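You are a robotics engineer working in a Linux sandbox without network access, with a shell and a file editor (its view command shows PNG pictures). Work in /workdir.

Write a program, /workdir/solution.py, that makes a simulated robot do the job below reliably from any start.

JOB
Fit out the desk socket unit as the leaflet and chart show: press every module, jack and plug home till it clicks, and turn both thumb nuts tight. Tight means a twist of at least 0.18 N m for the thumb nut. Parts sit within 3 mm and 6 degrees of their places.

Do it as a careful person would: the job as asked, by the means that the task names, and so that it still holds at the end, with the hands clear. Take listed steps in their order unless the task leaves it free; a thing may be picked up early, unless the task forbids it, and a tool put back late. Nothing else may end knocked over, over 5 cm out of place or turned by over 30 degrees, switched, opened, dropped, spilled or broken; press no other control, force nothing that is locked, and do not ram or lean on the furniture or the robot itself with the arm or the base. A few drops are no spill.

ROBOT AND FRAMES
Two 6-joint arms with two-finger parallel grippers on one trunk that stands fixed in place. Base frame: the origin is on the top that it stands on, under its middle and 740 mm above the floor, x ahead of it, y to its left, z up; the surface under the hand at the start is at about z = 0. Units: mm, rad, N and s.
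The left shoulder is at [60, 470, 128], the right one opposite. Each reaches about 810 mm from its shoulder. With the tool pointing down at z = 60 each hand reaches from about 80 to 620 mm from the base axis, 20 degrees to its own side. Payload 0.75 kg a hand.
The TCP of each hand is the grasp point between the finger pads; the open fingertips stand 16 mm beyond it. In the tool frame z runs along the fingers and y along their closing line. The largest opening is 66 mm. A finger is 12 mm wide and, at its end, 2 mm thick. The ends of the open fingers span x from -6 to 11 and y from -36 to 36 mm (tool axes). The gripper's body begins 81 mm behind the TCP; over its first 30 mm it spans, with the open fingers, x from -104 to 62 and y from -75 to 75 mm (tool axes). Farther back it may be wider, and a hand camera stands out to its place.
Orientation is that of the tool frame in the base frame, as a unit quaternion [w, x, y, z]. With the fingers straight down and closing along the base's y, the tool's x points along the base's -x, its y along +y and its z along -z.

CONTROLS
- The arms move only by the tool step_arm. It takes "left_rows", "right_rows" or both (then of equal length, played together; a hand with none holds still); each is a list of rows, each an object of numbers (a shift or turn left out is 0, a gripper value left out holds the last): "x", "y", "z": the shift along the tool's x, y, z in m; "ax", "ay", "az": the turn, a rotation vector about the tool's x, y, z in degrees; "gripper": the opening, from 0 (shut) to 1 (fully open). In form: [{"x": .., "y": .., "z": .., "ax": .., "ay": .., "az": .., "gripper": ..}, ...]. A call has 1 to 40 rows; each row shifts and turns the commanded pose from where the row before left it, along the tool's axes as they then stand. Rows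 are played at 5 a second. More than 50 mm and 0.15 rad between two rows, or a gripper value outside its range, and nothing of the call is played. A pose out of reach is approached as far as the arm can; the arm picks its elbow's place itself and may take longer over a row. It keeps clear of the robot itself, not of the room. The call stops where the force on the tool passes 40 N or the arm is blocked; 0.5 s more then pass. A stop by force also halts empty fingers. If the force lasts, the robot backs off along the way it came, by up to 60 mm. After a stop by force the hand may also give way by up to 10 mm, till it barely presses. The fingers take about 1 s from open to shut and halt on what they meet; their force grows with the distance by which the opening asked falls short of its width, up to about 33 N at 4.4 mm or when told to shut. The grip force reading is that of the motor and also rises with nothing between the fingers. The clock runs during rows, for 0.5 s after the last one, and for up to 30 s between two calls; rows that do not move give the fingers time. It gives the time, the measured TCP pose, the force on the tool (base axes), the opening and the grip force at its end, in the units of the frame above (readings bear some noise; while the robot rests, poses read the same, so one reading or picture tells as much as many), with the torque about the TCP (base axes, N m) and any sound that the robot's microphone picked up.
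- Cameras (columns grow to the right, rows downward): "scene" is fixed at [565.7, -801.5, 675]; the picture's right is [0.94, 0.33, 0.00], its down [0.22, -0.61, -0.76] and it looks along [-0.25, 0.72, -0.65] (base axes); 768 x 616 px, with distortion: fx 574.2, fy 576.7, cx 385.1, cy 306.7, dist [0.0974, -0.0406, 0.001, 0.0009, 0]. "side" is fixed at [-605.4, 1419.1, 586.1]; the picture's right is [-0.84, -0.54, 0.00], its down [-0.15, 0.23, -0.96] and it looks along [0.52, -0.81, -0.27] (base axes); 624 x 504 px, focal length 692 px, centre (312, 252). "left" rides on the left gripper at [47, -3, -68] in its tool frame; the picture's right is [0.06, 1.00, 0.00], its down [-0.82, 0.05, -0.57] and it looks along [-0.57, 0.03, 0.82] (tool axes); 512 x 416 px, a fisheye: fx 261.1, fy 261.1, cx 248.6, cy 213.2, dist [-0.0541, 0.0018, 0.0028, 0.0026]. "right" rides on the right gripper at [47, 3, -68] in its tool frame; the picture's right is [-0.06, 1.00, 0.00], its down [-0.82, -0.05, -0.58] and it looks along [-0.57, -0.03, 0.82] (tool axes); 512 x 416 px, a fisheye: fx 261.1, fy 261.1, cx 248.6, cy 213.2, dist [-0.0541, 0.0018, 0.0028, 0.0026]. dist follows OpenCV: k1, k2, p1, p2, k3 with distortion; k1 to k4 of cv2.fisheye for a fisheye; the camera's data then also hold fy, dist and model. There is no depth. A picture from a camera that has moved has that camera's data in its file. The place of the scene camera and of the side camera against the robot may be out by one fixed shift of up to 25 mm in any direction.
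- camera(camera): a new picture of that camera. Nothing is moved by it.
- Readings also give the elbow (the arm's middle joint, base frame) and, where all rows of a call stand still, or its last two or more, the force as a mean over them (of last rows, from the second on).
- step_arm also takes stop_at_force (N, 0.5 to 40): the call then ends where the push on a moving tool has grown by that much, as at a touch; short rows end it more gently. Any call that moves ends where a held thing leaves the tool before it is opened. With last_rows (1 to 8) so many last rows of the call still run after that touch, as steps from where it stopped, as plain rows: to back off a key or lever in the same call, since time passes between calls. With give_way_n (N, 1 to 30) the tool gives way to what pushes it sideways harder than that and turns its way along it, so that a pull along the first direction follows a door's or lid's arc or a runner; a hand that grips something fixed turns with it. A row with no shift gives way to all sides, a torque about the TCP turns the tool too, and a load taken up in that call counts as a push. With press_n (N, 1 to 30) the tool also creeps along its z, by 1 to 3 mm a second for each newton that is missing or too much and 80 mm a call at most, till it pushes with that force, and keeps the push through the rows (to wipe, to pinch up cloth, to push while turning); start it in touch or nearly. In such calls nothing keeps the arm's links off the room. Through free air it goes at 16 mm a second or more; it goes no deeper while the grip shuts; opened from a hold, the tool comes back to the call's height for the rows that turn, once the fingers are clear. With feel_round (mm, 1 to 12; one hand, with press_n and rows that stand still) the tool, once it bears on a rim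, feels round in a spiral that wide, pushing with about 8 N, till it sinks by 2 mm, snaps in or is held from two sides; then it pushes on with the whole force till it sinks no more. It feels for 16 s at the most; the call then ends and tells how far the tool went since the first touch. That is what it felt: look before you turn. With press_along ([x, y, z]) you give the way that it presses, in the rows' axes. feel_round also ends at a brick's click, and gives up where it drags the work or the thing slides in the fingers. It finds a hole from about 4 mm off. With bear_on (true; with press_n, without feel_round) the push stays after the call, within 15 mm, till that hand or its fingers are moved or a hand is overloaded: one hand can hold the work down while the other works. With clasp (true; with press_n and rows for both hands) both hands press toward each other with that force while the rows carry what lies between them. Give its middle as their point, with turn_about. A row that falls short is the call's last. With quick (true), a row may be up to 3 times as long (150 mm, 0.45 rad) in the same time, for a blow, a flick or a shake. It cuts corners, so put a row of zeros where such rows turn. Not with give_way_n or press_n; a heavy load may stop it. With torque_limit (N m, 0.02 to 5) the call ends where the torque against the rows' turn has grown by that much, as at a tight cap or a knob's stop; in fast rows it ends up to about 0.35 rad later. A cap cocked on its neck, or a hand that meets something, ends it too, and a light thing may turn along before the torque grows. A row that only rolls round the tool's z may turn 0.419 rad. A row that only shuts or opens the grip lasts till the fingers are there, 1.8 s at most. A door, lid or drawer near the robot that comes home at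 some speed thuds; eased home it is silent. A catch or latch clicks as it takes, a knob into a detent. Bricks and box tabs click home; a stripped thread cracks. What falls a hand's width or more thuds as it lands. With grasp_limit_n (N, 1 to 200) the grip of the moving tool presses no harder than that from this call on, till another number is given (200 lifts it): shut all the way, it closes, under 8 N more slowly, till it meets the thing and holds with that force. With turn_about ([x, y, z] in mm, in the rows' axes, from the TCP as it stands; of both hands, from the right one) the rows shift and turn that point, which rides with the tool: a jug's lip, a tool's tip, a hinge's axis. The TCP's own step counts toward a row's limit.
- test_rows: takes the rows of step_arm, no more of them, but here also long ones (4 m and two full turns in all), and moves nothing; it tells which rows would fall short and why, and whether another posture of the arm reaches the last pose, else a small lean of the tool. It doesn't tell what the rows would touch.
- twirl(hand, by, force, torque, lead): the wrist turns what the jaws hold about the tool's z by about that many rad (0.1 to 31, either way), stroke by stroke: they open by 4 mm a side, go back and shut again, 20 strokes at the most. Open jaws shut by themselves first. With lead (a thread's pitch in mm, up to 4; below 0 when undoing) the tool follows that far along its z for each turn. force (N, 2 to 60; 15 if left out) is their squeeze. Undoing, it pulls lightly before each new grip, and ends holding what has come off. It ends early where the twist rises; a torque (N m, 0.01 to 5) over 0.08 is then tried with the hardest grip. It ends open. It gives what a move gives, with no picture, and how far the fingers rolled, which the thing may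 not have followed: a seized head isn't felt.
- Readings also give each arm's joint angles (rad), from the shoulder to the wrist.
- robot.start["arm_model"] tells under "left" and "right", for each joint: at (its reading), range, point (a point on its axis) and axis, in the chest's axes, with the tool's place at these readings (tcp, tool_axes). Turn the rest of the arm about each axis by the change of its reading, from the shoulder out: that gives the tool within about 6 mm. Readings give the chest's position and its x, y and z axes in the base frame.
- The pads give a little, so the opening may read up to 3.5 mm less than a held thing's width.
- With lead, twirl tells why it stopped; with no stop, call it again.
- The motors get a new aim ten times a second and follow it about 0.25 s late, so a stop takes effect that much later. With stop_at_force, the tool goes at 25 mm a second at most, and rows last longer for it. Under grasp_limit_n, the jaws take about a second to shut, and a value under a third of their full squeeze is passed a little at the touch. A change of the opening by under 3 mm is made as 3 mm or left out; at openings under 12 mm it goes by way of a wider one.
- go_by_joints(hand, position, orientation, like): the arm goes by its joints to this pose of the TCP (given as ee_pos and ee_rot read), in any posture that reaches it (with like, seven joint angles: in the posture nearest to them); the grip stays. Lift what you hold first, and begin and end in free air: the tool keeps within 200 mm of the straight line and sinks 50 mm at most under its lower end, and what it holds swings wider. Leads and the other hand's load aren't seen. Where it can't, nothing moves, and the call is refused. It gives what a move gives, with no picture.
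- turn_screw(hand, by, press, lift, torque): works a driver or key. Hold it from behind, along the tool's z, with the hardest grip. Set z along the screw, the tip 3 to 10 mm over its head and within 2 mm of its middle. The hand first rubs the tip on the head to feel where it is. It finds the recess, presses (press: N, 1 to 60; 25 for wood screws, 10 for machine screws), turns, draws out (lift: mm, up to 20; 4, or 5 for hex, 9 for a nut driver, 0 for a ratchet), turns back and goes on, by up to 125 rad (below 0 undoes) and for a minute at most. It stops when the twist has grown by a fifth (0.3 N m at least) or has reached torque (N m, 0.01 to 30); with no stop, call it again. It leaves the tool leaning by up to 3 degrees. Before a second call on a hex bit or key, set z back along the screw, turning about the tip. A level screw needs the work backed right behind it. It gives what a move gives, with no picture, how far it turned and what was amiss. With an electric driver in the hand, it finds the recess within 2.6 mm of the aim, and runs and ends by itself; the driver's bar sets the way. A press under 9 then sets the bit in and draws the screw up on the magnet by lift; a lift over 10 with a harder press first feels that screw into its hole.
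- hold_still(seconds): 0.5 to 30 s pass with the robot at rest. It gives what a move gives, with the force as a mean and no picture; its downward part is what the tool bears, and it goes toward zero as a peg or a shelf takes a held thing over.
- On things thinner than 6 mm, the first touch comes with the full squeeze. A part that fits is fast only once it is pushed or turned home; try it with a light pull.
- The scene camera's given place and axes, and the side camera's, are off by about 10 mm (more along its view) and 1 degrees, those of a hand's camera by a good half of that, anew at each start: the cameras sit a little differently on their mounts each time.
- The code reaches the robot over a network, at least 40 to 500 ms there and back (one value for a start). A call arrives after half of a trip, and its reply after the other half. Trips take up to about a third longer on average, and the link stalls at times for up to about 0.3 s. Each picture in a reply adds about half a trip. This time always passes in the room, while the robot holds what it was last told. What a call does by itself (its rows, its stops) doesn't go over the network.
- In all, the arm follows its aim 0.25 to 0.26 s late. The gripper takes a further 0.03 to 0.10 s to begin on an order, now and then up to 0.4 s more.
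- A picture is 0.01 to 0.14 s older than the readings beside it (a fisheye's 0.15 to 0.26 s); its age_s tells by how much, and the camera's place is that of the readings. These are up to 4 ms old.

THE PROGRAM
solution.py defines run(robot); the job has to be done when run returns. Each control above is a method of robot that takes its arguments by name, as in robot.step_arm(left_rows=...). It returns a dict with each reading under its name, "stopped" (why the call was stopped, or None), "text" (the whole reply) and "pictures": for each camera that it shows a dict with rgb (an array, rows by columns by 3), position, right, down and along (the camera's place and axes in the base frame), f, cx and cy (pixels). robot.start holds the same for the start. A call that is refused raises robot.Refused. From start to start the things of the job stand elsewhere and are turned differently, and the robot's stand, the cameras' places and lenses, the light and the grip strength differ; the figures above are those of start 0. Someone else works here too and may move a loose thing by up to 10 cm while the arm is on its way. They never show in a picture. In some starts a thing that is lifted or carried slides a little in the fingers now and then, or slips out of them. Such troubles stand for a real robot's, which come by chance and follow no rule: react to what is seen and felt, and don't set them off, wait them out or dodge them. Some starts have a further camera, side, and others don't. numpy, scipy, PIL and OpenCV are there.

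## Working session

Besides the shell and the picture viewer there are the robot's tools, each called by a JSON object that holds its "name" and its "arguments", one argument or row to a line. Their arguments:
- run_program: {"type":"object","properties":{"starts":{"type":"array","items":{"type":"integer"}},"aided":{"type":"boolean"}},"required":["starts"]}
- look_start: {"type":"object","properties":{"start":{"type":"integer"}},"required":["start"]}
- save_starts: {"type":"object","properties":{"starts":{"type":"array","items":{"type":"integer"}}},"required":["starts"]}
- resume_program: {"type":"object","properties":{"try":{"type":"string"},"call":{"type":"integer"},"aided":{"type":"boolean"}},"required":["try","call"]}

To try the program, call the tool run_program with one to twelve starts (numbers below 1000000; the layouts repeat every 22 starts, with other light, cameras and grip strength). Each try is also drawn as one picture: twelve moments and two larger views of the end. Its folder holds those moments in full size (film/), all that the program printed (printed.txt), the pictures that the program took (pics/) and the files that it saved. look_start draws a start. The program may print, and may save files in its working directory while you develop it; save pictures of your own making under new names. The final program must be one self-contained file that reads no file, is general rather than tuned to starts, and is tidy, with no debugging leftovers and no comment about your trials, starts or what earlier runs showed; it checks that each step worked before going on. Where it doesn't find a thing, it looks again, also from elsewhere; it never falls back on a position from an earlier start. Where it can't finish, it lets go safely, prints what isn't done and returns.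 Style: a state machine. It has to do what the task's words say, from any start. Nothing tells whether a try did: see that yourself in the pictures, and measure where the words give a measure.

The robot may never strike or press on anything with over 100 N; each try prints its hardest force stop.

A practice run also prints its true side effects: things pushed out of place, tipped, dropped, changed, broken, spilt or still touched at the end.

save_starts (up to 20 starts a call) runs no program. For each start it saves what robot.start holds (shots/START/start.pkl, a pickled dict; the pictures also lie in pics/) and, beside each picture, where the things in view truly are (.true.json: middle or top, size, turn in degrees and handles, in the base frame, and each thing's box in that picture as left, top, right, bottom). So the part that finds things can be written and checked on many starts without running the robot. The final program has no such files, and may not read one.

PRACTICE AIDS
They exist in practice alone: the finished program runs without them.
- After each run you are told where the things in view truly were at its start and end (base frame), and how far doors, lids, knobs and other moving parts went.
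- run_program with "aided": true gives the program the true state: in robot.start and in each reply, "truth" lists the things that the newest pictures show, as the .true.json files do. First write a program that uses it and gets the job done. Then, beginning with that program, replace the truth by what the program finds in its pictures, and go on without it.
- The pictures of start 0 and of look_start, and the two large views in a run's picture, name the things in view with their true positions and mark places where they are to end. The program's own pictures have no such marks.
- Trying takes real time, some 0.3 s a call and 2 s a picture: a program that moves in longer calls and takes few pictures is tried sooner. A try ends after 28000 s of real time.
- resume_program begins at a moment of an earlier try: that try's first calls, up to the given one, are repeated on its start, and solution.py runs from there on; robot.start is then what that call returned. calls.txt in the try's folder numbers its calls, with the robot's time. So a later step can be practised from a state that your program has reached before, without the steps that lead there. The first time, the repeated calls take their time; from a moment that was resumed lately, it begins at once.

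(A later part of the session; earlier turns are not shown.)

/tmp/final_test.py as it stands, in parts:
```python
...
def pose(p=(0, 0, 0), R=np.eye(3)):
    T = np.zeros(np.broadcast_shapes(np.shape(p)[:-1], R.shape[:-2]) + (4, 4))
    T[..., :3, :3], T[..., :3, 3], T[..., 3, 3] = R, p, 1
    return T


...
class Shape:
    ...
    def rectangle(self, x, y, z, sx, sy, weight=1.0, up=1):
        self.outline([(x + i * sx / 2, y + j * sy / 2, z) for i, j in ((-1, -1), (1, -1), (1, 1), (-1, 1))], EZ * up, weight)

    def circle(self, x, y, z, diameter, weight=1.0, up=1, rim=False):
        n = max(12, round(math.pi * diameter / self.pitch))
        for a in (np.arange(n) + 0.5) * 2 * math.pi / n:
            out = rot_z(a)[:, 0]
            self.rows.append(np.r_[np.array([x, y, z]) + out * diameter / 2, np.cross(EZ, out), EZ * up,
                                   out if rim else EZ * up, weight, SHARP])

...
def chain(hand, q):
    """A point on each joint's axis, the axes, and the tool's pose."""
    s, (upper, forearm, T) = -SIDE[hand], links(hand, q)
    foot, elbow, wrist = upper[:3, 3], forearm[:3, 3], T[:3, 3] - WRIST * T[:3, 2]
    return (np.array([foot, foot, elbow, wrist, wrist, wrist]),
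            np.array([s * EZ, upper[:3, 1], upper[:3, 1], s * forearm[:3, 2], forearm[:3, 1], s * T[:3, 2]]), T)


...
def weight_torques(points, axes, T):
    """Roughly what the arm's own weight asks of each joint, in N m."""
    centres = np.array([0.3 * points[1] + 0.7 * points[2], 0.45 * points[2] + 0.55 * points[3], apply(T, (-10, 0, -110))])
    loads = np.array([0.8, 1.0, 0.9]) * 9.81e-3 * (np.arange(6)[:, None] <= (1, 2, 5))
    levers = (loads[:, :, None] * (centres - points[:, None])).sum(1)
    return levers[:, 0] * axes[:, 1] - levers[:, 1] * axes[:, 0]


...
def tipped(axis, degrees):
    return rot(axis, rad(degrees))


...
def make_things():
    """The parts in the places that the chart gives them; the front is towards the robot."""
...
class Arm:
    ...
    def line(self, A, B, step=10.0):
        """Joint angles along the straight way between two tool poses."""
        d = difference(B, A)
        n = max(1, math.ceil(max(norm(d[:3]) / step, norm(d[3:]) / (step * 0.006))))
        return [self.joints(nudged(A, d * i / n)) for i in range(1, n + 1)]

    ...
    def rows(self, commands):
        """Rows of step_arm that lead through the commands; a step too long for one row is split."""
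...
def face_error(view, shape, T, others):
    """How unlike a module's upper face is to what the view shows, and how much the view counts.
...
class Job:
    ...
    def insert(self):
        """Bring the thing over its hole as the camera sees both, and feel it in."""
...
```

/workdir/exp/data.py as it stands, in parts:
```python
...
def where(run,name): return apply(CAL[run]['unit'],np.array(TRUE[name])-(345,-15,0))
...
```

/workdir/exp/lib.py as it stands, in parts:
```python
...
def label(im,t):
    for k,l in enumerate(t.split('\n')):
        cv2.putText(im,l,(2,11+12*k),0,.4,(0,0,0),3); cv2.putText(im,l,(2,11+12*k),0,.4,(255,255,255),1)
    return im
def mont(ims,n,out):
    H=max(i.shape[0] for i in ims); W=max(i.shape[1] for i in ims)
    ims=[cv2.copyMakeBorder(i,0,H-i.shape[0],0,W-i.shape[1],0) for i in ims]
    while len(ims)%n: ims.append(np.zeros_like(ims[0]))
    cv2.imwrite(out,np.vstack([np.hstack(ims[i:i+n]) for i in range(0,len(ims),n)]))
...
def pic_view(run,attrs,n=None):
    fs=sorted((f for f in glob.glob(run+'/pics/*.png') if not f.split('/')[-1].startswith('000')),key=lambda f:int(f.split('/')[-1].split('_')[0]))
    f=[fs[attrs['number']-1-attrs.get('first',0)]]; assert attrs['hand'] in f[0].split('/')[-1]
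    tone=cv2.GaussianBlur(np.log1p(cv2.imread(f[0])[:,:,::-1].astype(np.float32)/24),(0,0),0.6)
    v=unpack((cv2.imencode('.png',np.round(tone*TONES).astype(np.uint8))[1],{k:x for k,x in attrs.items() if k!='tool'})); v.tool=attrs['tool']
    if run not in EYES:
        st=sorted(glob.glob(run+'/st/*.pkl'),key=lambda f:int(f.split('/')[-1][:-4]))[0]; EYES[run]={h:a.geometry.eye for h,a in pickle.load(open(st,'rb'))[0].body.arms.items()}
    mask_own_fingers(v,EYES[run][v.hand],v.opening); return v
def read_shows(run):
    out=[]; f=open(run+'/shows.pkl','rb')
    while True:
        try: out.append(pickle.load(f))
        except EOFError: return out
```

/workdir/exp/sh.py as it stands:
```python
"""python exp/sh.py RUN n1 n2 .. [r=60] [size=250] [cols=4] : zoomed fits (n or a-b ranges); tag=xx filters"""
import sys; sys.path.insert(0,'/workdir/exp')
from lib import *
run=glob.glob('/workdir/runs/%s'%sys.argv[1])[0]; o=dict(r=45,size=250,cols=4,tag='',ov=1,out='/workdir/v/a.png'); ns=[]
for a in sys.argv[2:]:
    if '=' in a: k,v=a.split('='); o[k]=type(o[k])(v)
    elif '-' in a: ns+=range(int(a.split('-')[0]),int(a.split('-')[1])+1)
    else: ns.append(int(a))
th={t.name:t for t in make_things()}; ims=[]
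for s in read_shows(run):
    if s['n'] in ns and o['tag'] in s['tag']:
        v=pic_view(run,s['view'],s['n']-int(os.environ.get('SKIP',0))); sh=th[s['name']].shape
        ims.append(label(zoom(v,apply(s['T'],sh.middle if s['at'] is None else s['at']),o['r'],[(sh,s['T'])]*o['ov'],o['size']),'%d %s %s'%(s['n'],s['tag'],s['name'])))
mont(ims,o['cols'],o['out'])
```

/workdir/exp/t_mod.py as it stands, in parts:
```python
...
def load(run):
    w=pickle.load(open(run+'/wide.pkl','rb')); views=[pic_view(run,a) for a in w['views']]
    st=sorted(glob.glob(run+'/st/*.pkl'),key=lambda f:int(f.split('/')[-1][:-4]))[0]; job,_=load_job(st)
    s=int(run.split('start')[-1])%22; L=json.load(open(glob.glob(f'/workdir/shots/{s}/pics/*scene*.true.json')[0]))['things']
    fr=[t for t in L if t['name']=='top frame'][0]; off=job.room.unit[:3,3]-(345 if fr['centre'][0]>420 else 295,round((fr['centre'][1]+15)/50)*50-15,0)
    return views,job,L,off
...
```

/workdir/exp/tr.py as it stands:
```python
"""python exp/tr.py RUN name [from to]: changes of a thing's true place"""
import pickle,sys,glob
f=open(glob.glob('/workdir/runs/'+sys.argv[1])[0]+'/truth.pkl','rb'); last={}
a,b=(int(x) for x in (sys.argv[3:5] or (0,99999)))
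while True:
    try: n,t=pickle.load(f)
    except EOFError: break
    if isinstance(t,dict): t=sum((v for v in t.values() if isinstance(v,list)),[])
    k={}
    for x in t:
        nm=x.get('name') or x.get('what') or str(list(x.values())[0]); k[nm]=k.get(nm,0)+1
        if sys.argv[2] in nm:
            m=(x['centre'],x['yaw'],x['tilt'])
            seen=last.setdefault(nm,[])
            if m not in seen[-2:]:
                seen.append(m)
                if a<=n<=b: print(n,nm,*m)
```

```bash
cd /workdir && cat > exp/t_face.py <<'E'
import sys; sys.path.insert(0,'/workdir/exp')
from lib import *
th={t.name:t for t in make_things()}; rows=[]
for run in sorted(glob.glob('/workdir/runs/%s*'%sys.argv[1])):
    for s in read_shows(run):
        t=th[s['name']]
        if t.kind is MODULE and t.turns<4 and s['tag'] in('load','seated'):
            v=pic_view(run,s['view']); T=s['T']
            a=face_error(v,t.shape,T,[]); b=face_error(v,t.shape,T@pose(R=tipped(2,90)),[])
            rows.append((run.split('start')[-1],s['n'],s['tag'],s['name'],a[0],b[0],a[1],T[2,2]))
pickle.dump(rows,open('/tmp/face.pkl','wb'))
for tag in('load','seated'):
  for name in sorted({r[3] for r in rows}):
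    R=[r for r in rows if r[2]==tag and r[3]==name and r[7]>0.9]; d=np.array([r[4]-r[5] for r in R if r[6]>0])
    print(tag,name,len(R),len(d),np.percentile(d,(0,10,50,90,100)).round(3).tolist() if len(d) else '',[(r[0],r[1],round(r[4],3),round(r[5],3)) for r in R if r[4]-r[5]>-0.02 and r[6]>0][:8])
E
python exp/t_face.py 034 | sed 's/np.float64//g'
```

```text
load black carrier 47 40 [-0.366, -0.307, -0.209, -0.118, -0.034] []
load charging module 52 48 [-0.258, -0.252, -0.243, -0.225, -0.188] []
load red socket 32 25 [-0.153, -0.144, -0.133, -0.103, 0.015] [('19', 179, np.float32(0.216), np.float32(0.201))]
load switch 49 38 [-0.068, -0.023, 0.001, 0.106, 0.202] [('12', 239, np.float32(0.026), np.float32(0.01)), ('12', 307, np.float32(0.021), np.float32(0.033)), ('12', 316, np.float32(0.025), np.float32(0.039)), ('12', 325, np.float32(0.045), np.float32(0.034)), ('13', 263, np.float32(0.132), np.float32(0.046)), ('13', 266, np.float32(0.141), np.float32(0.057)), ('13', 275, np.float32(0.172), np.float32(0.077)), ('13', 300, np.float32(0.016), np.float32(0.01))]
load white carrier 49 49 [-0.358, -0.349, -0.298, -0.249, -0.22] []
load white socket 30 28 [-0.142, -0.141, -0.134, -0.131, 0.139] [('19', 115, np.float32(0.183), np.float32(0.044))]
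seated black carrier 22 21 [-0.363, -0.342, -0.272, -0.161, 0.008] [('15', 490, np.float32(0.103), np.float32(0.095))]
seated charging module 22 22 [-0.247, -0.243, -0.238, -0.227, -0.211] []
seated red socket 14 14 [-0.148, -0.146, -0.136, -0.126, -0.123] []
seated switch 19 19 [-0.083, -0.038, 0.0, 0.136, 0.167] [('1', 299, np.float32(0.167), np.float32(0.0)), ('1', 303, np.float32(0.0), np.float32(0.006)), ('1', 310, np.float32(0.0), np.float32(0.002)), ('12', 257, np.float32(0.1), np.float32(0.117)), ('12', 333, np.float32(0.039), np.float32(0.023)), ('14', 263, np.float32(0.164), np.float32(0.031)), ('15', 329, np.float32(0.06), np.float32(0.047)), ('16', 371, np.float32(0.006), np.float32(0.001))]
seated white carrier 27 27 [-0.369, -0.367, -0.357, -0.325, -0.258] []
seated white socket 18 18 [-0.145, -0.143, -0.138, -0.133, 0.142] [('19', 121, np.float32(0.179), np.float32(0.037))]
```

```bash
cd /workdir && grep -n "def module_shape" -A42 src/d_things.py; python exp/sh.py 034_start13 263 266 275 300 r=40 size=240 cols=4 tag=load out=/tmp/a1.png;  python exp/sh.py 034_start1 299 303 310 r=40 size=240 cols=4 out=/tmp/a2.png; python -c "
import cv2,numpy as np
cv2.imwrite('/workdir/v/a.png',np.vstack([cv2.imread('/tmp/a1.png'),cv2.imread('/tmp/a2.png')]))"
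```

```text
144:def module_shape(face):
145-    shape = Shape(2.5)
146-    shape.block(42.7, 42.7, 2, 30, skip=("+z",), solid=False)
147-    shape.solid((-21.4, -21.4, 0), (21.4, 21.4, 30))
148-    shape.cores[-1][0, 2] = 2.2
149-    shape.block(46.8, 46.8, 30, 42)
150-    x, y, sx, sy = {"socket": (0, 9.5, 4.6, 4.6), "usb": (11.5, 0, 5.1, 12.5), "carrier": (11.5, 0, 15.3, 16.8),
151-                    "rocker": (0, 0, 23.4, 16.6), "blank": (0, 0, 0, 0)}[face]
152-    shape.rocker, grid = face == "rocker", level_shifts(17, 1.2)
153-    beyond = (np.abs(np.abs(grid[:, :2]) - (x, y)) - (sx / 2, sy / 2)).max(1)
154-    shape.faces = [(EZ, grid[beyond > 2 + 4 * shape.rocker] + EZ * 42, grid[beyond < -1.2] + EZ * (42 + 3.5 * shape.rocker))]
155-    shape.faces += [(R[:, 2], (level_shifts(12, 2) + EZ * 21.4) @ R.T + EZ * 16, grid[:0]) for R in rot_z(circle_steps(90)) @ rot_y(rad(90))]
156-    for side in (-1, 1):
157-        if face == "socket":
158-            shape.circle(0, y * side, 42, sx)
159-        elif face in ("usb", "carrier"):
160-            shape.rectangle(x * side, 0, 42, sx, sy)
161-    if face == "socket":
162-        shape.circle(0, 0, 42, 38.2, weight=0.6)
163-    if shape.rocker:
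164-        shape.rectangle(0, 0, 45.5, sx, sy, 0.4)
165-        shape.solid((-sx / 2, -sy / 2, 42), (sx / 2, sy / 2, 48), inset=2.9)
166-    return shape.done()
167-
168-
169-def jack_shape(port):
170-    shape = Shape(1.5)
171-    shape.block(13.9, 15.6, 1, 18, skip=("+z", "-z"), solid=False)
172-    shape.block(13.9, 15.6, 0, 3, skip=("+z",), radius=1, solid=False)
173-    shape.solid((-7, -7.8, 0), (7, 7.8, 18), inset=0.5)
174-    shape.block(17.8, 20.7, 18, 28.8)
175-    if len(port) == 2:
176-        shape.rectangle(0, 0, 28.8, *port)
177-    else:
178-        shape.circle(0, 0, 28.8, *port)
179-    return shape.done()
180-
181-
182-def dongle_shape(tongue, body, radius):
183-    """tongue and body are each (thickness, width, height of the upper end)."""
184-    shape = Shape(1.5)
185-    shape.block(*tongue[:2], 0, tongue[2], skip=("+z",))
186-    shape.block(*body[:2], tongue[2], body[2], radius=radius)
```

View /workdir/v/a.png

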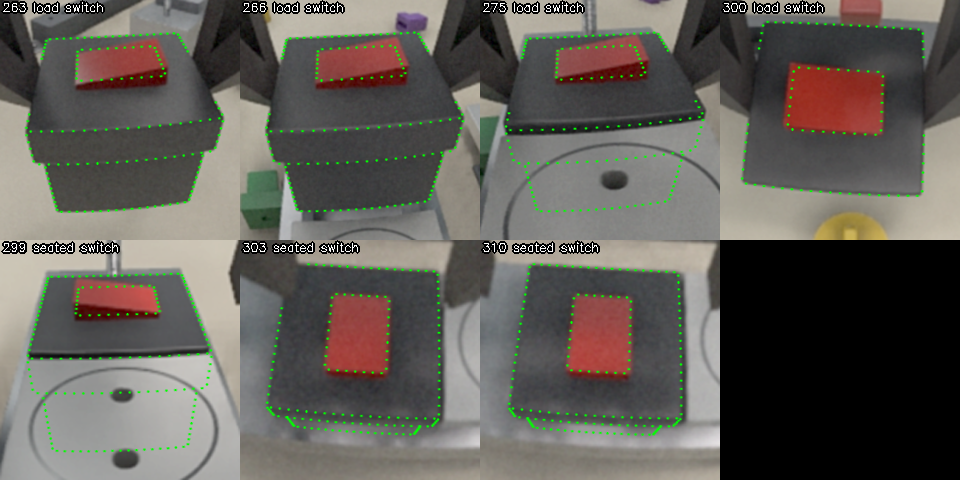

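```bash
cd /workdir && X='APPROACH|CHOOSE|DECIDE|reached|TAKE |place 0|host 0| cal '; for a in "13 262 277" "15 280 296" "18 255 272" "16 130 145"; do set -- $a; echo "== $1"; W=135 ./lg 034_start$1/../034_start$1 $2 $3 2>/dev/null | head -0; grep -v "  off " runs/034_start$1/log.txt | awk -v a=$2 -v b=$3 '$1+0>=a && $1+0<=b' | grep -v -E "$X" | sed 's/the \(left\|right\) tool went since the first touch://; s/stopped in row [0-9]* (\(left\|right\) hand)://; s/it sank and bears again, or is held from two sides/sank/' | awk '{$2="";$3="";print}' | cut -c1-135; done; sed -i 's#/workdir/runs/$1\*/log.txt#/workdir/runs/$1/log.txt#' lg
```

```text
== 13
263   load 0.72 0.73 [-0.3 0.0 -0.2] [-0.1 -0.2 0.2] 45.9
263   next 2.2 right tilt 30
263   INSERT switch
266   load 0.73 0.74 [-0.1 0.0 -0.1] [-0.0 -0.3 0.3] 45.9
270   over [0.9 0.4 11.4] [-0.4 -0.9 0.0]
271   TEXT [-3.4, 2.0, -10.7] | sank
272   felt [-0.2 4.7 18.7] [0.4 0.9 0.5]
273   TEXT [1.2, -2.8, -18.4] | sank
274   felt [0.2 3.3 0.3] [1.5 2.3 3.6]
275   load 0.56 0.53 [0.5 0.0 -0.3] [0.0 0.4 0.3] 45.9 best 0.75 0.60 [3.7 0.8 -5.8] [-0.8 5.1 0.2]
275   in? [-0.7 -3.3 3.0 -2.9 1.1 0.7]
276   TROUBLE it does not go in
276   RECOVER switch
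== 15
280   load 0.58 0.28 [1.4 -0.9 0.2] [0.1 0.6 0.3] 46.0 best 0.69 0.49 [0.9 -1.2 3.6] [0.6 1.9 0.1]
281   load 0.73 0.66 [-0.5 -0.0 0.2] [-0.1 -0.4 0.1] 46.0
282   next 0.8 right tilt 14
282   INSERT switch
285   load 0.85 0.73 [-0.2 0.1 0.3] [-0.2 0.2 0.1] 46.0
289   over [0.7 -1.1 -0.3] [-0.5 -0.9 0.0]
290   TEXT [-0.6, 8.3, -8.1] | sank
291   felt [0.0 8.7 21.6] [1.0 3.0 -0.2]
292   TEXT [0.2, 3.0, -5.4] | sank
293   felt [0.7 14.8 16.3] [-2.3 -3.6 -1.7]
294   load 0.49 0.16 [0.2 -0.3 0.0] [0.1 0.0 -0.0] 46.0 best 0.76 0.57 [-12.6 0.1 -7.1] [-0.1 -17.8 0.2]
294   in? [0.3 0.7 19.8 -14.0 0.1 -0.0]
295   TROUBLE it does not go in
295   RECOVER switch
== 18
256   shut 45.8 46.8 [0.1 0.3 0.8]
258   load 0.87 0.82 [-0.1 0.3 0.5] [-0.3 0.3 -0.2] 45.8
258   next 2.0 right tilt 30
258   INSERT switch
261   load 0.76 0.77 [-0.4 0.2 0.1] [-0.2 -0.2 -0.1] 45.8
265   over [-1.8 -1.1 3.1] [-0.4 -0.9 0.0]
266   TEXT [-0.9, -0.3, -0.7]
267   felt [0.8 1.6 2.1] [0.7 -0.2 2.9]
268   TEXT [0.6, 0.1, -1.4] | sank
269   felt [1.0 4.0 1.3] [0.2 0.8 0.9]
270   load 0.63 0.58 [-1.7 -0.1 0.5] [0.3 -1.3 -0.2] 45.8 best 0.71 0.61 [-7.1 0.0 -9.3] [0.3 -16.9 -0.2]
270   in? [0.5 -6.9 3.8 -11.4 -0.6 -0.3]
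271   TROUBLE it does not go in
271   RECOVER switch
== 16
130   felt [-0.5 2.2 13.7] [0.6 -0.3 1.5]
131   TEXT [0.0, 5.9, -8.3] | sank
132   felt [-0.1 5.2 6.5] [1.0 -2.3 0.2]
133   load 0.49 0.27 [0.4 -0.1 0.2] [0.1 0.0 -0.1] 45.9 best 0.74 0.65 [24.3 -0.4 -1.4] [0.5 35.7 -0.2]
133   in? [-0.2 4.1 6.9 -5.4 0.1 -0.3]
136   load 0.56 0.27 [0.2 0.1 0.3] [-0.0 -0.2 -0.1] 45.9 best 0.80 0.60 [24.2 -0.4 -1.3] [0.5 35.7 -0.2]
138   over [-0.2 2.4 2.4] [-0.4 0.9 0.0]
139   TEXT [-3.0, 9.0, -19.7] | sank
140   felt [-0.3 6.1 7.1] [1.4 -2.5 0.1]
141   TEXT [0.4, 2.6, -1.4] | sank
142   felt [-1.2 6.4 6.5] [-0.8 -0.9 0.2]
143   load 0.48 0.23 [0.2 -0.0 0.2] [-0.1 -0.1 0.1] 45.9 best 0.72 0.60 [25.5 -0.6 -2.2] [0.7 37.7 0.3]
143   in? [-0.7 -12.6 23.2 -41.5 0.2 -0.3]
144   TROUBLE it does not go in
144   RECOVER blank module
```

```bash
cd /workdir && python exp/tr.py 034_start13 switch 262 300; W=150 ./lg 034_start13 262 272 'xxx' ; grep "  off " runs/034_start13/log.txt | awk '$1>=264 && $1<=270'; python exp/tr.py 034_start15 switch 283 296;  python exp/tr.py 034_start18 switch 260 272; python exp/tr.py 034_start16 blank 124 145
```

```text
262 switch module [421.0, -378.0, 82.0] -48.0 0
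264 switch module [344.0, 127.0, 103.0] -90.0 0
265 switch module [345.0, 128.0, 75.0] -90.0 0
267 switch module [344.0, 127.0, 62.0] -90.0 0
268 switch module [343.0, 128.0, 67.0] -90.0 1
269 switch module [344.0, 128.0, 61.0] -90.0 0
270 switch module [346.0, 128.0, 74.0] -90.0 1
271 switch module [345.0, 131.0, 52.0] -90.0 6
273 switch module [345.0, 129.0, 33.0] -90.0 2
274 switch module [345.0, 129.0, 33.0] -90.0 1
275 switch module [345.0, 129.0, 34.0] -90.0 1
276 switch module [345.0, 127.0, 82.0] -90.0 2
277 switch module [345.0, 127.0, 83.0] -90.0 2
278 switch module [345.0, 128.0, 126.0] -90.0 1
279 switch module [310.0, 31.0, 114.0] 165.0 42
280 switch module [310.0, 30.0, 114.0] 165.0 42
284 switch module [183.0, 9.0, 73.0] 0.0 2
286 switch module [184.0, 9.0, 31.0] 0.0 2
287 switch module [184.0, 10.0, 25.0] 0.0 3
288 switch module [185.0, 10.0, 24.0] 0.0 0
298 switch module [184.0, 9.0, 24.0] 0.0 0
299 switch module [184.0, 10.0, 81.0] 0.0 0
300 switch module [184.0, 10.0, 82.0] 0.0 0
263   load 0.72 0.73 [-0.3 0.0 -0.2] [-0.1 -0.2 0.2] 45.9
263   DECIDE switch
263   next 2.2 right tilt 30
263   INSERT switch
266   load 0.73 0.74 [-0.1 0.0 -0.1] [-0.0 -0.3 0.3] 45.9
266   place 0.74 138 [-0.1 0.4 0.3]
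270   over [0.9 0.4 11.4] [-0.4 -0.9 0.0]
271   TEXT [-3.4, 2.0, -10.7] | sank
272   felt [-0.2 4.7 18.7] [0.4 0.9 0.5]
264 604 41    off r [-1.4 -1.0 3.2]
265 606 41    off r [0.1 0.1 -0.7]
267 608 41    off r [-0.4 -0.8 -2.8]
268 610 41    off r [-1.1 0.1 2.6]
269 611 41    off r [-0.9 -0.3 -3.5]
270 612 41    off r [1.1 0.5 8.9]
283 switch module [345.0, 76.0, 93.0] -90.0 0
284 switch module [345.0, 76.0, 72.0] -90.0 0
286 switch module [346.0, 78.0, 68.0] -90.0 0
287 switch module [344.0, 79.0, 63.0] -90.0 1
288 switch module [346.0, 77.0, 65.0] -90.0 1
289 switch module [346.0, 77.0, 61.0] -90.0 2
290 switch module [345.0, 82.0, 55.0] -90.0 17
291 switch module [345.0, 82.0, 55.0] -90.0 18
292 switch module [345.0, 84.0, 51.0] -90.0 27
293 switch module [345.0, 84.0, 52.0] -90.0 27
295 switch module [345.0, 82.0, 86.0] -90.0 27
260 switch module [340.0, 129.0, 66.0] -89.0 1
262 switch module [345.0, 128.0, 62.0] -90.0 0
263 switch module [344.0, 130.0, 68.0] -90.0 1
264 switch module [345.0, 129.0, 62.0] -90.0 0
265 switch module [343.0, 128.0, 64.0] -90.0 1
266 switch module [345.0, 129.0, 33.0] -90.0 1
268 switch module [345.0, 129.0, 32.0] -90.0 0
271 switch module [344.0, 129.0, 80.0] -90.0 0
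124 blank module [295.0, -115.0, 84.0] -90.0 33
125 blank module [296.0, -117.0, 72.0] -90.0 32
126 blank module [296.0, -115.0, 68.0] -90.0 32
127 blank module [295.0, -118.0, 72.0] -90.0 32
128 blank module [295.0, -118.0, 71.0] -91.0 32
129 blank module [295.0, -114.0, 52.0] -91.0 34
131 blank module [295.0, -108.0, 47.0] -90.0 41
132 blank module [295.0, -109.0, 47.0] -90.0 41
134 blank module [294.0, -106.0, 88.0] -90.0 40
135 blank module [297.0, -116.0, 85.0] -90.0 36
137 blank module [293.0, -114.0, 72.0] -90.0 36
138 blank module [295.0, -114.0, 72.0] -90.0 36
139 blank module [295.0, -109.0, 48.0] -91.0 40
140 blank module [295.0, -110.0, 48.0] -91.0 40
141 blank module [295.0, -108.0, 47.0] -90.0 42
142 blank module [295.0, -107.0, 47.0] -90.0 42
143 blank module [295.0, -107.0, 48.0] -90.0 42
144 blank module [295.0, -107.0, 87.0] -90.0 41
145 blank module [295.0, -106.0, 87.0] -90.0 41
```

```bash
cd /workdir && W=150 ./lg 034_start16 100 128 'CHOOSE|DECIDE|place 0'; python exp/tr.py 034_start16 blank 100 125;  python exp/sh.py 034_start16 112-126 r=50 size=240 cols=4
```

```text
100   lying 0.77 0.56 [0.9 -0.1 0.0 -0.0 0.0 -0.2]
100   TAKE blank module
100   pick 7.1 left site 38.5 46.8 open 66.0 tilt 30 skew 14 [15.3 286.1 21.5]
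102   lying 0.74 0.60 [-0.2 0.5 -0.4 0.0 -0.1 -0.1]
103   reached [0.3 -0.9 1.4] [0.1 0.2 0.9]
104   reached [-1.0 -0.4 -0.4] [-0.7 -1.3 -0.2]
105   shut 46.9 46.8 [0.8 -0.5 0.1]
107   load 0.36 0.04 [0.0 0.0 -0.0] [-0.0 -0.0 0.0] 46.9 best 0.54 0.28 [15.6 -0.1 5.6] [0.0 21.8 0.1]
107   CHECK_HOLD blank module
110   load 0.50 0.21 [-0.1 0.2 1.5] [-0.1 0.1 0.0] 46.9 best 0.60 0.45 [0.7 0.3 2.6] [-0.7 -3.0 -0.5]
111   load 0.31 0.17 [-0.0 -0.5 0.1] [0.4 0.1 -0.4] 46.9 best 0.44 0.27 [28.1 -0.2 9.5] [0.1 30.5 -0.0]
112   next 2.1 left tilt 33
112   INSERT blank module
115   load 0.55 0.21 [-0.2 -0.2 -0.0] [0.2 0.0 -0.2] 46.9 best 0.60 0.32 [10.9 0.1 3.9] [0.1 19.1 -0.5]
116   over [-0.0 1.1 1.9] [-0.4 0.9 0.0]
117   TEXT [-1.6, 4.0, -6.2] | sank
118   felt [-0.1 -0.2 23.6] [-0.1 0.4 -0.7]
119   TEXT [-0.4, 12.0, -15.6] | sank
120   felt [-0.8 6.5 9.0] [-0.1 -0.6 -0.3]
121   load 0.62 0.46 [-0.1 0.0 0.6] [-0.1 -0.9 0.5] 45.9 best 0.71 0.58 [20.9 0.0 -1.0] [-0.0 26.5 0.0]
121   in? [-1.1 6.0 7.6 -4.5 0.4 -0.2]
124   load 0.53 0.28 [-0.8 -0.1 0.0] [-0.0 -0.2 0.4] 45.9 best 0.79 0.61 [22.1 -0.2 0.6] [0.2 32.1 0.3]
128   over [-0.3 -1.2 3.7] [-0.4 0.9 0.0]
105 blank module [8.0, 287.0, 21.0] -173.0 0
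106 blank module [9.0, 289.0, 81.0] -173.0 0
108 blank module [314.0, 62.0, 113.0] -171.0 39
112 blank module [314.0, 63.0, 113.0] -171.0 39
113 blank module [297.0, -108.0, 98.0] -86.0 3
114 blank module [297.0, -108.0, 74.0] -86.0 3
116 blank module [296.0, -109.0, 62.0] -86.0 3
117 blank module [295.0, -112.0, 55.0] -89.0 14
119 blank module [295.0, -108.0, 47.0] -90.0 37
122 blank module [295.0, -107.0, 86.0] -90.0 37
123 blank module [294.0, -115.0, 84.0] -90.0 33
124 blank module [295.0, -115.0, 84.0] -90.0 33
125 blank module [296.0, -117.0, 72.0] -90.0 32
```

View /workdir/v/a.png

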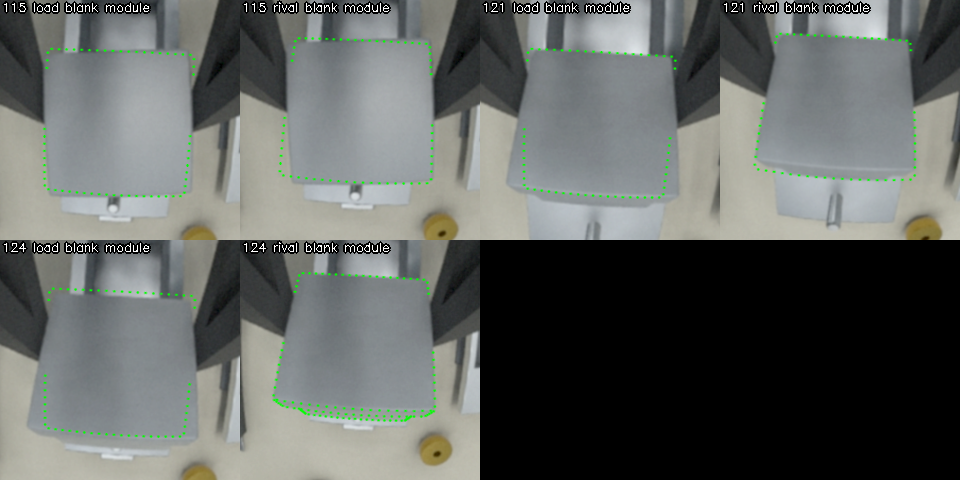

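```bash
cd /workdir && X='CHOOSE|DECIDE|place 0|host 0|RECOVER'; W=170 ./lg 034_start21 206 247 "$X"; python exp/tr.py 034_start21 'jack carrier' 0 250 | grep -v "104.0, -169" | head -8; W=170 ./lg 034_start19 1416 1424 "$X"
```

```text
206   seated 0.79 0.88 [0.0 0.0 0.0 -0.0 -0.1 -0.0]
207   APPROACH white carrier
207   pick 4.4 left site 38.5 46.8 open 62.8 tilt 30 skew 0 [187.9 400.5 21.1]
208   TEXT left hand out of reach, approached as far as the arm can: row 12 (row 12: the arm would meet the robot's body; short by 9.0 mm and 0.017 rad)
209   TROUBLE a move was cut short: out of reach
211   APPROACH white carrier
211   pick 5.0 left site 38.5 46.8 open 62.8 tilt 30 skew 0 [187.9 400.5 21.1]
212   TEXT left hand out of reach, approached as far as the arm can: row 25 (row 25: the arm would meet the robot's body; short by 3.0 mm and 0.122 rad)
213   TROUBLE a move was cut short: out of reach
215   APPROACH white carrier
215   pick 6.2 left site 38.5 46.8 open 62.8 tilt 30 skew 0 [187.9 400.5 21.1]
216   TEXT left hand out of reach, approached as far as the arm can: row 3 (row 3: the arm would meet the robot's body; short by 3.0 mm and 0.017 rad)
217   TROUBLE a move was cut short: out of reach
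219   APPROACH white carrier
219   pick 6.2 left site 38.5 46.8 open 62.8 tilt 30 skew 0 [187.9 400.5 21.1]
220   TEXT left hand out of reach, approached as far as the arm can: row 22 (row 22: the arm would meet the robot's body; short by 1.0 mm and 0.07 rad)
221   TROUBLE a move was cut short: out of reach
223   APPROACH white carrier
223   pick 6.6 left site 38.5 46.8 open 62.8 tilt 15 skew 0 [187.9 400.5 21.1]
225   lying 0.88 0.78 [0.5 0.3 -0.1 -0.0 0.1 -0.1]
225   TAKE white carrier
225   pick 6.3 left site 38.5 46.8 open 62.8 tilt 15 skew 0 [188.4 400.8 21.1]
227   lying 0.86 0.74 [0.3 -0.0 -0.0 -0.0 0.1 0.2]
228   reached [1.4 -0.1 0.5] [0.3 0.6 -0.8]
229   shut 45.9 46.8 [0.9 -0.2 -0.4]
231   load 0.79 0.67 [-0.1 -0.2 -0.2] [0.2 0.1 0.2] 45.9
231   next 5.6 left tilt 15
231   SET_DOWN white carrier
231   down at [230.0 0.0 21.0] [0.0 0.0 1.0]
233   load 0.79 0.67 [-0.4 -0.2 -0.4] [0.1 -0.3 0.4] 45.9
235   down [-1.0 -0.5 1.1] [-0.4 -0.1 3.6]
238   APPROACH white carrier
238   pick 2.1 right site 38.5 46.8 open 51.2 tilt 0 skew 0 [229.1 -0.5 21.0]
241   lying 0.83 0.77 [-0.4 -0.5 -0.1 -0.1 -0.0 0.2]
241   TAKE white carrier
241   pick 1.8 right site 38.5 46.8 open 51.2 tilt 0 skew 0 [228.8 -0.9 20.9]
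243   lying 0.82 0.77 [0.1 -0.3 -0.2 -0.0 -0.2 0.0]
244   reached [-2.3 3.5 -5.8] [-0.5 2.1 4.4]
244   TROUBLE the fingers were held up
246   APPROACH white carrier
246   pick 2.5 right site 38.5 46.8 open 51.2 tilt 0 skew 0 [228.8 -1.2 20.8]
1 jack carrier [192.0, 398.0, 21.0] -110.0 0
72 jack carrier [104.0, -170.0, 21.0] -171.0 0
73 jack carrier [105.0, -169.0, 80.0] -171.0 0
73 jack carrier [192.0, 398.0, 21.0] -110.0 0
75 jack carrier [293.0, -14.0, 96.0] 90.0 1
76 jack carrier [293.0, -12.0, 74.0] 90.0 1
76 jack carrier [192.0, 398.0, 21.0] -110.0 0
78 jack carrier [294.0, -15.0, 61.0] 90.0 1
1418   seek 4 ((charger, 0.70, [117.0 380.0 35.0]))
1419   TEXT left hand out of reach, approached as far as the arm can: row 20 (row 20: the arm would meet the robot's body; short by 9.0 mm and 0.07 rad)
1420   TROUBLE a move was cut short: out of reach
1422   APPROACH charger
1422   pick 6.2 left site 29.0 35.8 open 51.8 tilt 32 skew 0 [116.6 379.6 34.7]
1424   lying 0.52 0.37 [-7.6 6.0 -0.0 -0.0 0.0 -1.0]
1424   TAKE charger
1424   pick 6.4 left site 29.0 35.8 open 51.8 tilt 47 skew 0 [109.1 385.7 34.7]
```

```bash
cd /workdir && X='CHOOSE|DECIDE|place 0|host 0|RECOVER'; W=150 ./lg 034_start1 693 712 "$X"; W=150 ./lg 034_start5 895 912 "$X"; W=150 ./lg 034_start19 640 685 "$X";  python exp/tr.py 034_start19 frame 0 700
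```

```text
695   lying 0.59 0.81 [2.6 0.6 -0.0 0.0 0.0 3.0]
695   TAKE left thumb nut
695   pick 0.7 left site 8.5 24.7 open 40.7 tilt 15 skew 0 [173.3 49.7 6.9]
697   lying 0.40 0.73 [0.1 0.1 0.1 -0.0 -0.0 0.2]
697   TROUBLE it is no longer there
699   SEEK left thumb nut
699   seek 0 ((left thumb nut, 0.00, None))
701   seek 1 ((left thumb nut, 0.00, None))
703   seek 2 ((left thumb nut, 0.74, [173.0 49.0 7.0]))
703   APPROACH left thumb nut
703   pick 0.9 left site 8.5 24.7 open 40.7 tilt 15 skew 0 [172.9 49.2 7.3]
705   lying 0.79 0.64 [-0.0 0.1 -0.0 -0.0 -0.1 -4.3]
705   TAKE left thumb nut
705   pick 0.8 left site 8.5 24.7 open 40.7 tilt 15 skew 0 [172.9 49.3 7.3]
707   lying 0.64 0.55 [-0.3 -0.3 -0.1 0.2 0.1 7.4]
708   reached [0.3 -0.1 1.7] [0.0 -1.4 1.5]
709   reached [-0.3 0.2 0.5] [0.0 -1.2 -0.5]
710   shut 24.5 24.7 [1.1 -1.4 -0.3]
712   load 0.56 0.65 [-0.8 -0.0 0.1] [0.1 -0.6 -0.0] 24.5
712   next 0.4 left tilt 14
712   INSERT left thumb nut
895   seated 0.77 0.51 [-1.0 -0.3 -5.0 -0.2 -0.8 -0.0]
895   APPROACH right thumb nut
895   pick 0.1 right site 8.5 24.7 open 40.7 tilt 0 skew 0 [296.9 -308.0 7.5]
898   lying 0.83 0.65 [-0.3 0.1 0.1 -0.0 -0.0 -2.5]
898   TAKE right thumb nut
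898   pick 0.1 right site 8.5 24.7 open 40.7 tilt 0 skew 0 [296.5 -307.9 7.6]
900   lying 0.05 0.09 [0.4 0.1 0.0 -0.0 -0.0 0.2]
900   TROUBLE it is no longer there
902   SEEK right thumb nut
902   seek 0 ((right thumb nut, 0.00, None))
904   seek 1 ((right thumb nut, 0.00, None))
906   seek 2 ((right thumb nut, 0.83, [331.0 -362.0 7.0]))
906   APPROACH right thumb nut
906   pick 0.1 right site 8.5 24.7 open 40.7 tilt 3 skew 0 [330.8 -362.3 7.3]
908   lying 0.61 0.72 [-0.6 0.6 0.1 0.1 -0.0 -1.8]
908   TAKE right thumb nut
908   pick 0.1 right site 8.5 24.7 open 40.7 tilt 3 skew 0 [330.1 -361.7 7.3]
910   lying 0.54 0.53 [0.0 0.5 0.1 0.1 -0.1 -4.6]
911   reached [0.1 -1.3 -0.9] [0.0 -0.5 0.2]
912   reached [0.4 0.0 0.5] [-0.6 0.3 0.4]
640   INSPECT green jack
641   seated 0.82 0.64 [-0.1 -0.1 1.0 0.2 0.2 -0.1]
642   TAKE_FRAME top frame
644   frame 0.64 162.5 [-0.4 -0.5 -0.3 -0.2 0.1 -0.2]
648   frame 0.31 162.5 [-2.9 0.8 -0.4 -0.0 0.0 -0.4]
648   TROUBLE the frame is no longer there
650   SEEK top frame
660   TAKE_FRAME top frame
662   frame 0.62 182.5 [-0.0 -1.5 0.1 0.1 0.1 -0.1]
666   frame 0.31 182.5 [-0.1 0.3 -0.0 0.0 -0.2 -0.2]
666   TROUBLE the frame is no longer there
668   SEEK top frame
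678   TAKE_FRAME top frame
680   frame 0.56 132.5 [0.7 -1.5 0.8 -0.3 -0.2 -0.1]
684   frame 0.57 132.5 [-0.5 0.3 0.0 0.3 -0.0 -0.3]
1 top frame [445.0, -15.0, 17.0] -90.0 0
645 top frame [438.0, -14.0, 17.0] -93.0 0
663 top frame [434.0, -13.0, 18.0] -95.0 1
664 top frame [434.0, -14.0, 17.0] -95.0 0
681 top frame [434.0, -14.0, 17.0] -96.0 0
682 top frame [434.0, -15.0, 17.0] -96.0 0
696 top frame [435.0, -15.0, 17.0] -96.0 0
697 top frame [435.0, -14.0, 76.0] -95.0 0
698 top frame [348.0, -17.0, 82.0] -90.0 1
699 top frame [347.0, -17.0, 82.0] -90.0 1
700 top frame [347.0, -18.0, 82.0] -90.0 1
```

```bash
cd /workdir && grep "  off " runs/034_start19/log.txt | awk '$1>=642 && $1<=686' | cut -d' ' -f1,4-; cat > exp/t_off.py <<'E'
import sys,glob,re,numpy as np
for run in sorted(glob.glob('/workdir/runs/'+sys.argv[1]+'*'),key=lambda r:int(r.split('start')[-1])):
    import pickle
    f=open(run+'/moves.pkl','rb'); slow={}
    while True:
        try: m=pickle.load(f)
        except EOFError: break
        if 'way' in m: slow[m['n'],m['hand'][0]]=m['slow']
    out=run.split('start')[-1]
    for h in 'lr':
        d=np.array([[float(x) for x in m[3].split()] for m in (re.match(r'(\d+) \d+ \d+ +off (.) \[()(.*)\]'.replace('()',''),l) for l in open(run+'/log.txt')) if m and m[2]==h and slow.get((int(m[1]),h))])
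        n=np.linalg.norm(d,axis=1); out+='   %s n=%d med %.1f p90 %.1f p99 %.1f'%(h,len(n),*np.percentile(n,(50,90,99)))
    print(out)
E
python exp/t_off.py 034
```

```text
642    off r [0.3 1.4 0.2]
643    off l [-3.7 3.6 -6.4]
645    off l [-3.3 2.9 -4.2]
646    off l [-2.4 2.5 -2.4]
647    off l [0.0 -0.2 -1.1]
650    off l [-0.8 0.4 -4.6]
651    off r [-1.3 2.2 2.2]
652    off l [-1.0 1.0 -1.7]
654    off l [0.6 4.3 -8.1]
656    off l [-2.9 -1.0 -1.6]
657    off r [-1.4 -0.0 0.6]
659    off r [-1.8 -0.3 -1.6]
661    off l [-5.0 3.6 -6.5]
663    off l [-3.8 4.2 -4.6]
664    off l [-1.6 1.5 -3.9]
665    off l [-0.5 0.4 -1.5]
668    off l [0.4 0.0 -2.3]
669    off r [0.5 0.6 0.4]
670    off l [-2.0 0.4 0.7]
672    off l [0.1 4.1 -7.1]
674    off l [-3.7 -1.5 -1.8]
675    off r [-1.0 -0.5 -0.3]
677    off r [-1.4 0.3 -1.8]
679    off l [-4.2 4.6 -7.3]
681    off l [-3.0 3.9 -4.9]
682    off l [-3.3 1.2 -2.4]
683    off l [0.8 0.2 -0.3]
685    off l [-0.0 1.0 -2.1]
686    off l [1.3 -0.8 0.5]
1   l n=128 med 2.0 p90 3.9 p99 6.0   r n=223 med 1.7 p90 3.2 p99 5.5
5   l n=245 med 1.9 p90 3.6 p99 5.9   r n=149 med 1.6 p90 3.2 p99 4.9
12   l n=134 med 1.9 p90 4.3 p99 5.9   r n=256 med 1.7 p90 3.9 p99 7.0
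13   l n=136 med 1.8 p90 3.2 p99 5.6   r n=208 med 1.7 p90 3.2 p99 5.6
14   l n=165 med 1.9 p90 4.3 p99 6.9   r n=245 med 2.0 p90 4.1 p99 6.9
15   l n=104 med 2.1 p90 3.9 p99 5.5   r n=294 med 1.6 p90 3.2 p99 5.0
16   l n=201 med 1.7 p90 3.3 p99 5.1   r n=225 med 1.6 p90 4.0 p99 6.7
17   l n=213 med 1.7 p90 3.6 p99 5.2   r n=231 med 1.7 p90 3.8 p99 7.4
18   l n=117 med 2.1 p90 4.2 p99 7.5   r n=286 med 1.7 p90 3.6 p99 5.4
19   l n=260 med 1.8 p90 3.9 p99 7.1   r n=205 med 1.7 p90 3.5 p99 5.9
20   l n=110 med 1.9 p90 3.8 p99 5.6   r n=243 med 1.7 p90 3.4 p99 5.6
21   l n=225 med 1.7 p90 3.3 p99 6.4   r n=199 med 1.8 p90 3.7 p99 6.4
```

```bash
cd /workdir && cat > exp/fr_data.py <<'E'
import sys; sys.path.insert(0,'/workdir/exp')
from lib import *
D=[]
for run in sorted(glob.glob('/workdir/runs/034*')+glob.glob('/workdir/runs/031*')):
    f=open(run+'/moves.pkl','rb'); M=[]
    while True:
        try: M.append(pickle.load(f))
        except Exception: break
    ways={(m['n'],m['hand']):m for m in M if 'way' in m}
    for m in M:
        if 'cmds' in m and (m['n'],m['hand']) in ways and not m['stopped']:
            w=ways[m['n'],m['hand']]
            D.append(dict(m,run=run.split('/')[-1],way=w['way'],slow=w['slow']))
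pickle.dump(D,open('/tmp/fr.pkl','wb')); print(len(D))
E
python exp/fr_data.py; cat > exp/fr_fit.py <<'E'
import sys; sys.path.insert(0,'/workdir/exp')
from lib import *
from scipy.optimize import least_squares
D=[d for d in pickle.load(open('/tmp/fr.pkl','rb')) if d['run'].startswith('034')]
# moves in which the joint went clearly one way at the end: q1 - peak command = hang - w*lean
for d in D:
    way=np.vstack([d['q0'],d['way']]); step=way[-1]-way[max(-4,-len(way))]; last=way[-1]-way[-2]
    d['lean']=np.where((np.abs(step)>0.006)&(step*last>0)&(np.abs(last)>0.0008),np.sign(step),0); d['r']=(d['q1']-d['cmds'][-2])*1000; d['rest']=(d['q1']-d['cmds'][-1])*1000
    P,A,T=chain(d['hand'],d['q1']); cs=[P[2],P[3],T[:3,3],T[:3,3]+T[:3,0]*100]
    d['g']=np.array([[np.cross(c-P[j],-EZ)@A[j]/1000 for c in cs] for j in range(6)]); d['load']=weight_torques(P,A,T); d['v']=last*1000
pickle.dump(D,open('/tmp/fr2.pkl','wb'))
for j in range(6):
  for slow in(True,False):
    S=[d for d in D if d['lean'][j] and d['slow']==slow]; y=np.array([d['r'][j] for d in S]); s=np.array([d['lean'][j] for d in S]); L=np.array([d['load'][j] for d in S]); G=np.array([d['g'][j] for d in S]); v=np.array([d['v'][j] for d in S])
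    old=np.array([(d['q1']-d['way'][-1])[j]*1000 for d in S]); out='j%d %s n=%d now %.2f'%(j,'slow' if slow else 'fast',len(S),1.48*np.median(np.abs(old)))
    def fit(X,name):
        w=np.ones(len(y))
        for _ in range(8):
            c=np.linalg.lstsq(X*w[:,None],y*w,rcond=None)[0]; r=y-X@c; w=1/np.sqrt(1+(r/3)**2)
        return ' | %s %.2f/%.2f'%(name,1.48*np.median(np.abs(r)),r.std()),c
    X=np.c_[np.ones(len(S)),L,s,s*np.abs(L)]; t,c=fit(X,'base'); out+=t+str(c.round(1))
    X2=np.c_[X,G,s*np.minimum(np.abs(v),20)]; t,c=fit(X2,'G,v'); out+=t+'%.2f'%c[-1]
    keys=sorted({(d['run'],d['hand']) for d in S}); I=np.array([[(d['run'],d['hand'])==k for k in keys] for d in S])*1.0
    out+=fit(np.c_[X2,I],'+const')[0]; out+=fit(np.c_[X2,I*s[:,None]],'+w')[0]; out+=fit(np.c_[X2,I*s[:,None],I,I*L[:,None]],'+all')[0]
    print(out)
E
python exp/fr_fit.py
```

```text
11682
j0 slow n=591 now 2.71 | base 3.20/4.28[ 0.   0.  -2.9  0. ] | G,v 3.19/4.240.07 | +const 2.95/3.69 | +w 2.99/4.20 | +all 2.83/3.60
j0 fast n=1690 now 3.64 | base 3.48/4.35[ 0.4  0.  -2.5  0. ] | G,v 3.53/4.360.02 | +const 3.37/4.27 | +w 3.36/4.33 | +all 3.34/4.22
j1 slow n=3360 now 4.86 | base 4.18/5.19[ 2.   1.9 -3.  -1.3] | G,v 4.13/5.13-0.09 | +const 4.15/5.00 | +w 4.09/5.11 | +all 3.89/4.98
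j1 fast n=1956 now 6.08 | base 5.26/6.05[ 2.   2.  -4.3 -1.2] | G,v 5.27/6.00-0.07 | +const 4.93/5.92 | +w 5.01/5.94 | +all 4.54/5.83
j2 slow n=3913 now 5.72 | base 6.44/9.02[ 5.4  0.7 -8.2 -0.1] | G,v 6.39/8.98-0.08 | +const 6.30/8.85 | +w 6.29/8.94 | +all 6.11/8.78
j2 fast n=2042 now 7.39 | base 6.93/9.73[ 13.7  -1.5 -11.8   1. ] | G,v 6.77/9.70-0.08 | +const 6.69/9.62 | +w 6.73/9.68 | +all 6.35/9.50
j3 slow n=937 now 3.48 | base 2.96/4.03[ 0.3 11.  -2.7 -1. ] | G,v 2.94/4.01-0.05 | +const 2.66/3.88 | +w 2.91/4.01 | +all 2.60/3.85
j3 fast n=1277 now 4.00 | base 2.57/3.00[-0.1  9.3 -2.1 -2.6] | G,v 2.53/2.99-0.03 | +const 2.53/2.92 | +w 2.38/2.95 | +all 2.31/2.86
j4 slow n=3990 now 4.58 | base 4.35/5.53[-0.2  8.9 -3.4 -1. ] | G,v 4.30/5.52-0.02 | +const 4.21/5.45 | +w 4.25/5.50 | +all 4.19/5.40
j4 fast n=1938 now 5.43 | base 4.48/5.49[ 0.4  8.5 -2.2 -1.5] | G,v 4.41/5.49-0.04 | +const 4.35/5.43 | +w 4.45/5.47 | +all 4.17/5.39
j5 slow n=1540 now 4.31 | base 4.43/5.06[-0.7 21.8 -2.6  5. ] | G,v 4.41/5.020.03 | +const 4.22/4.93 | +w 4.24/5.02 | +all 3.97/4.86
j5 fast n=1982 now 5.33 | base 4.95/5.60[-0.4 58.5 -2.5 -5.4] | G,v 4.94/5.57-0.08 | +const 4.80/5.51 | +w 4.66/5.53 | +all 4.43/5.44
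```

```bash
cd /workdir && cat > exp/fr_fit2.py <<'E'
import sys; sys.path.insert(0,'/workdir/exp')
from lib import *
import matplotlib; matplotlib.use('Agg'); import matplotlib.pyplot as plt
D=pickle.load(open('/tmp/fr2.pkl','rb'))
fig,ax=plt.subplots(4,2,figsize=(13,9))
S=[d for d in D if d['run']=='034_start19' and d['hand']=='left']
for k,j in enumerate((1,2,4,5)):
    for s,c in((1,'r'),(-1,'b')):
        R=[d for d in S if d['lean'][j]==s]
        ax[k,0].plot([d['n'] for d in R],[d['r'][j] for d in R],c+'.'); ax[k,1].plot([d['q1'][j] for d in R],[d['r'][j] for d in R],c+'.')
    ax[k,0].set_ylabel('j%d'%j)
plt.tight_layout(); plt.savefig('/workdir/v/a.png',dpi=75)
E
python exp/fr_fit2.py 2>&1 | tail -3
```

```text
    import matplotlib; matplotlib.use('Agg'); import matplotlib.pyplot as plt
    ^^^^^^^^^^^^^^^^^
ModuleNotFoundError: No module named 'matplotlib'
```

```bash
cd /workdir && cat >> exp/lib.py <<'E'
def plots(panels,cols,out='/workdir/v/a.png',w=500,h=200):
    """panels: (title,[(x,y,bgr),..])"""
    ims=[]
    for title,series in panels:
        im=np.full((h,w,3),255,np.uint8); X=np.concatenate([s[0] for s in series]); Y=np.concatenate([s[1] for s in series])
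        x0,x1=X.min(),X.max()+1e-9; y0,y1=np.percentile(Y,(0.5,99.5)); y1+=1e-9
        cv2.line(im,(0,int(h-10-(0-y0)/(y1-y0)*(h-20))),(w,int(h-10-(0-y0)/(y1-y0)*(h-20))),(200,200,200))
        for x,y,c in series:
            for a,b in zip(x,y): cv2.circle(im,(int(5+(a-x0)/(x1-x0)*(w-10)),int(h-10-(b-y0)/(y1-y0)*(h-20))),2,c,-1)
        cv2.rectangle(im,(0,0),(w-1,h-1),0); ims.append(label(im,'%s x %.2f..%.2f y %.1f..%.1f'%(title,x0,x1,y0,y1)))
    mont(ims,cols,out)
E
cat > exp/fr_fit2.py <<'E'
import sys; sys.path.insert(0,'/workdir/exp')
from lib import *
D=pickle.load(open('/tmp/fr2.pkl','rb'))
S=[d for d in D if d['run']=='034_start19' and d['hand']=='left']; P=[]
for k,j in enumerate((1,2,4,5)):
    for key in(lambda d:d['n'],lambda d:d['q1'][j]):
        P.append(('j%d'%j,[([key(d) for d in S if d['lean'][j]==s],[d['r'][j] for d in S if d['lean'][j]==s],c) for s,c in((1,(0,0,255)),(-1,(255,0,0)))]))
plots(P,2)
E
python exp/fr_fit2.py 2>&1 | tail -3
```

```text
(no output)
```

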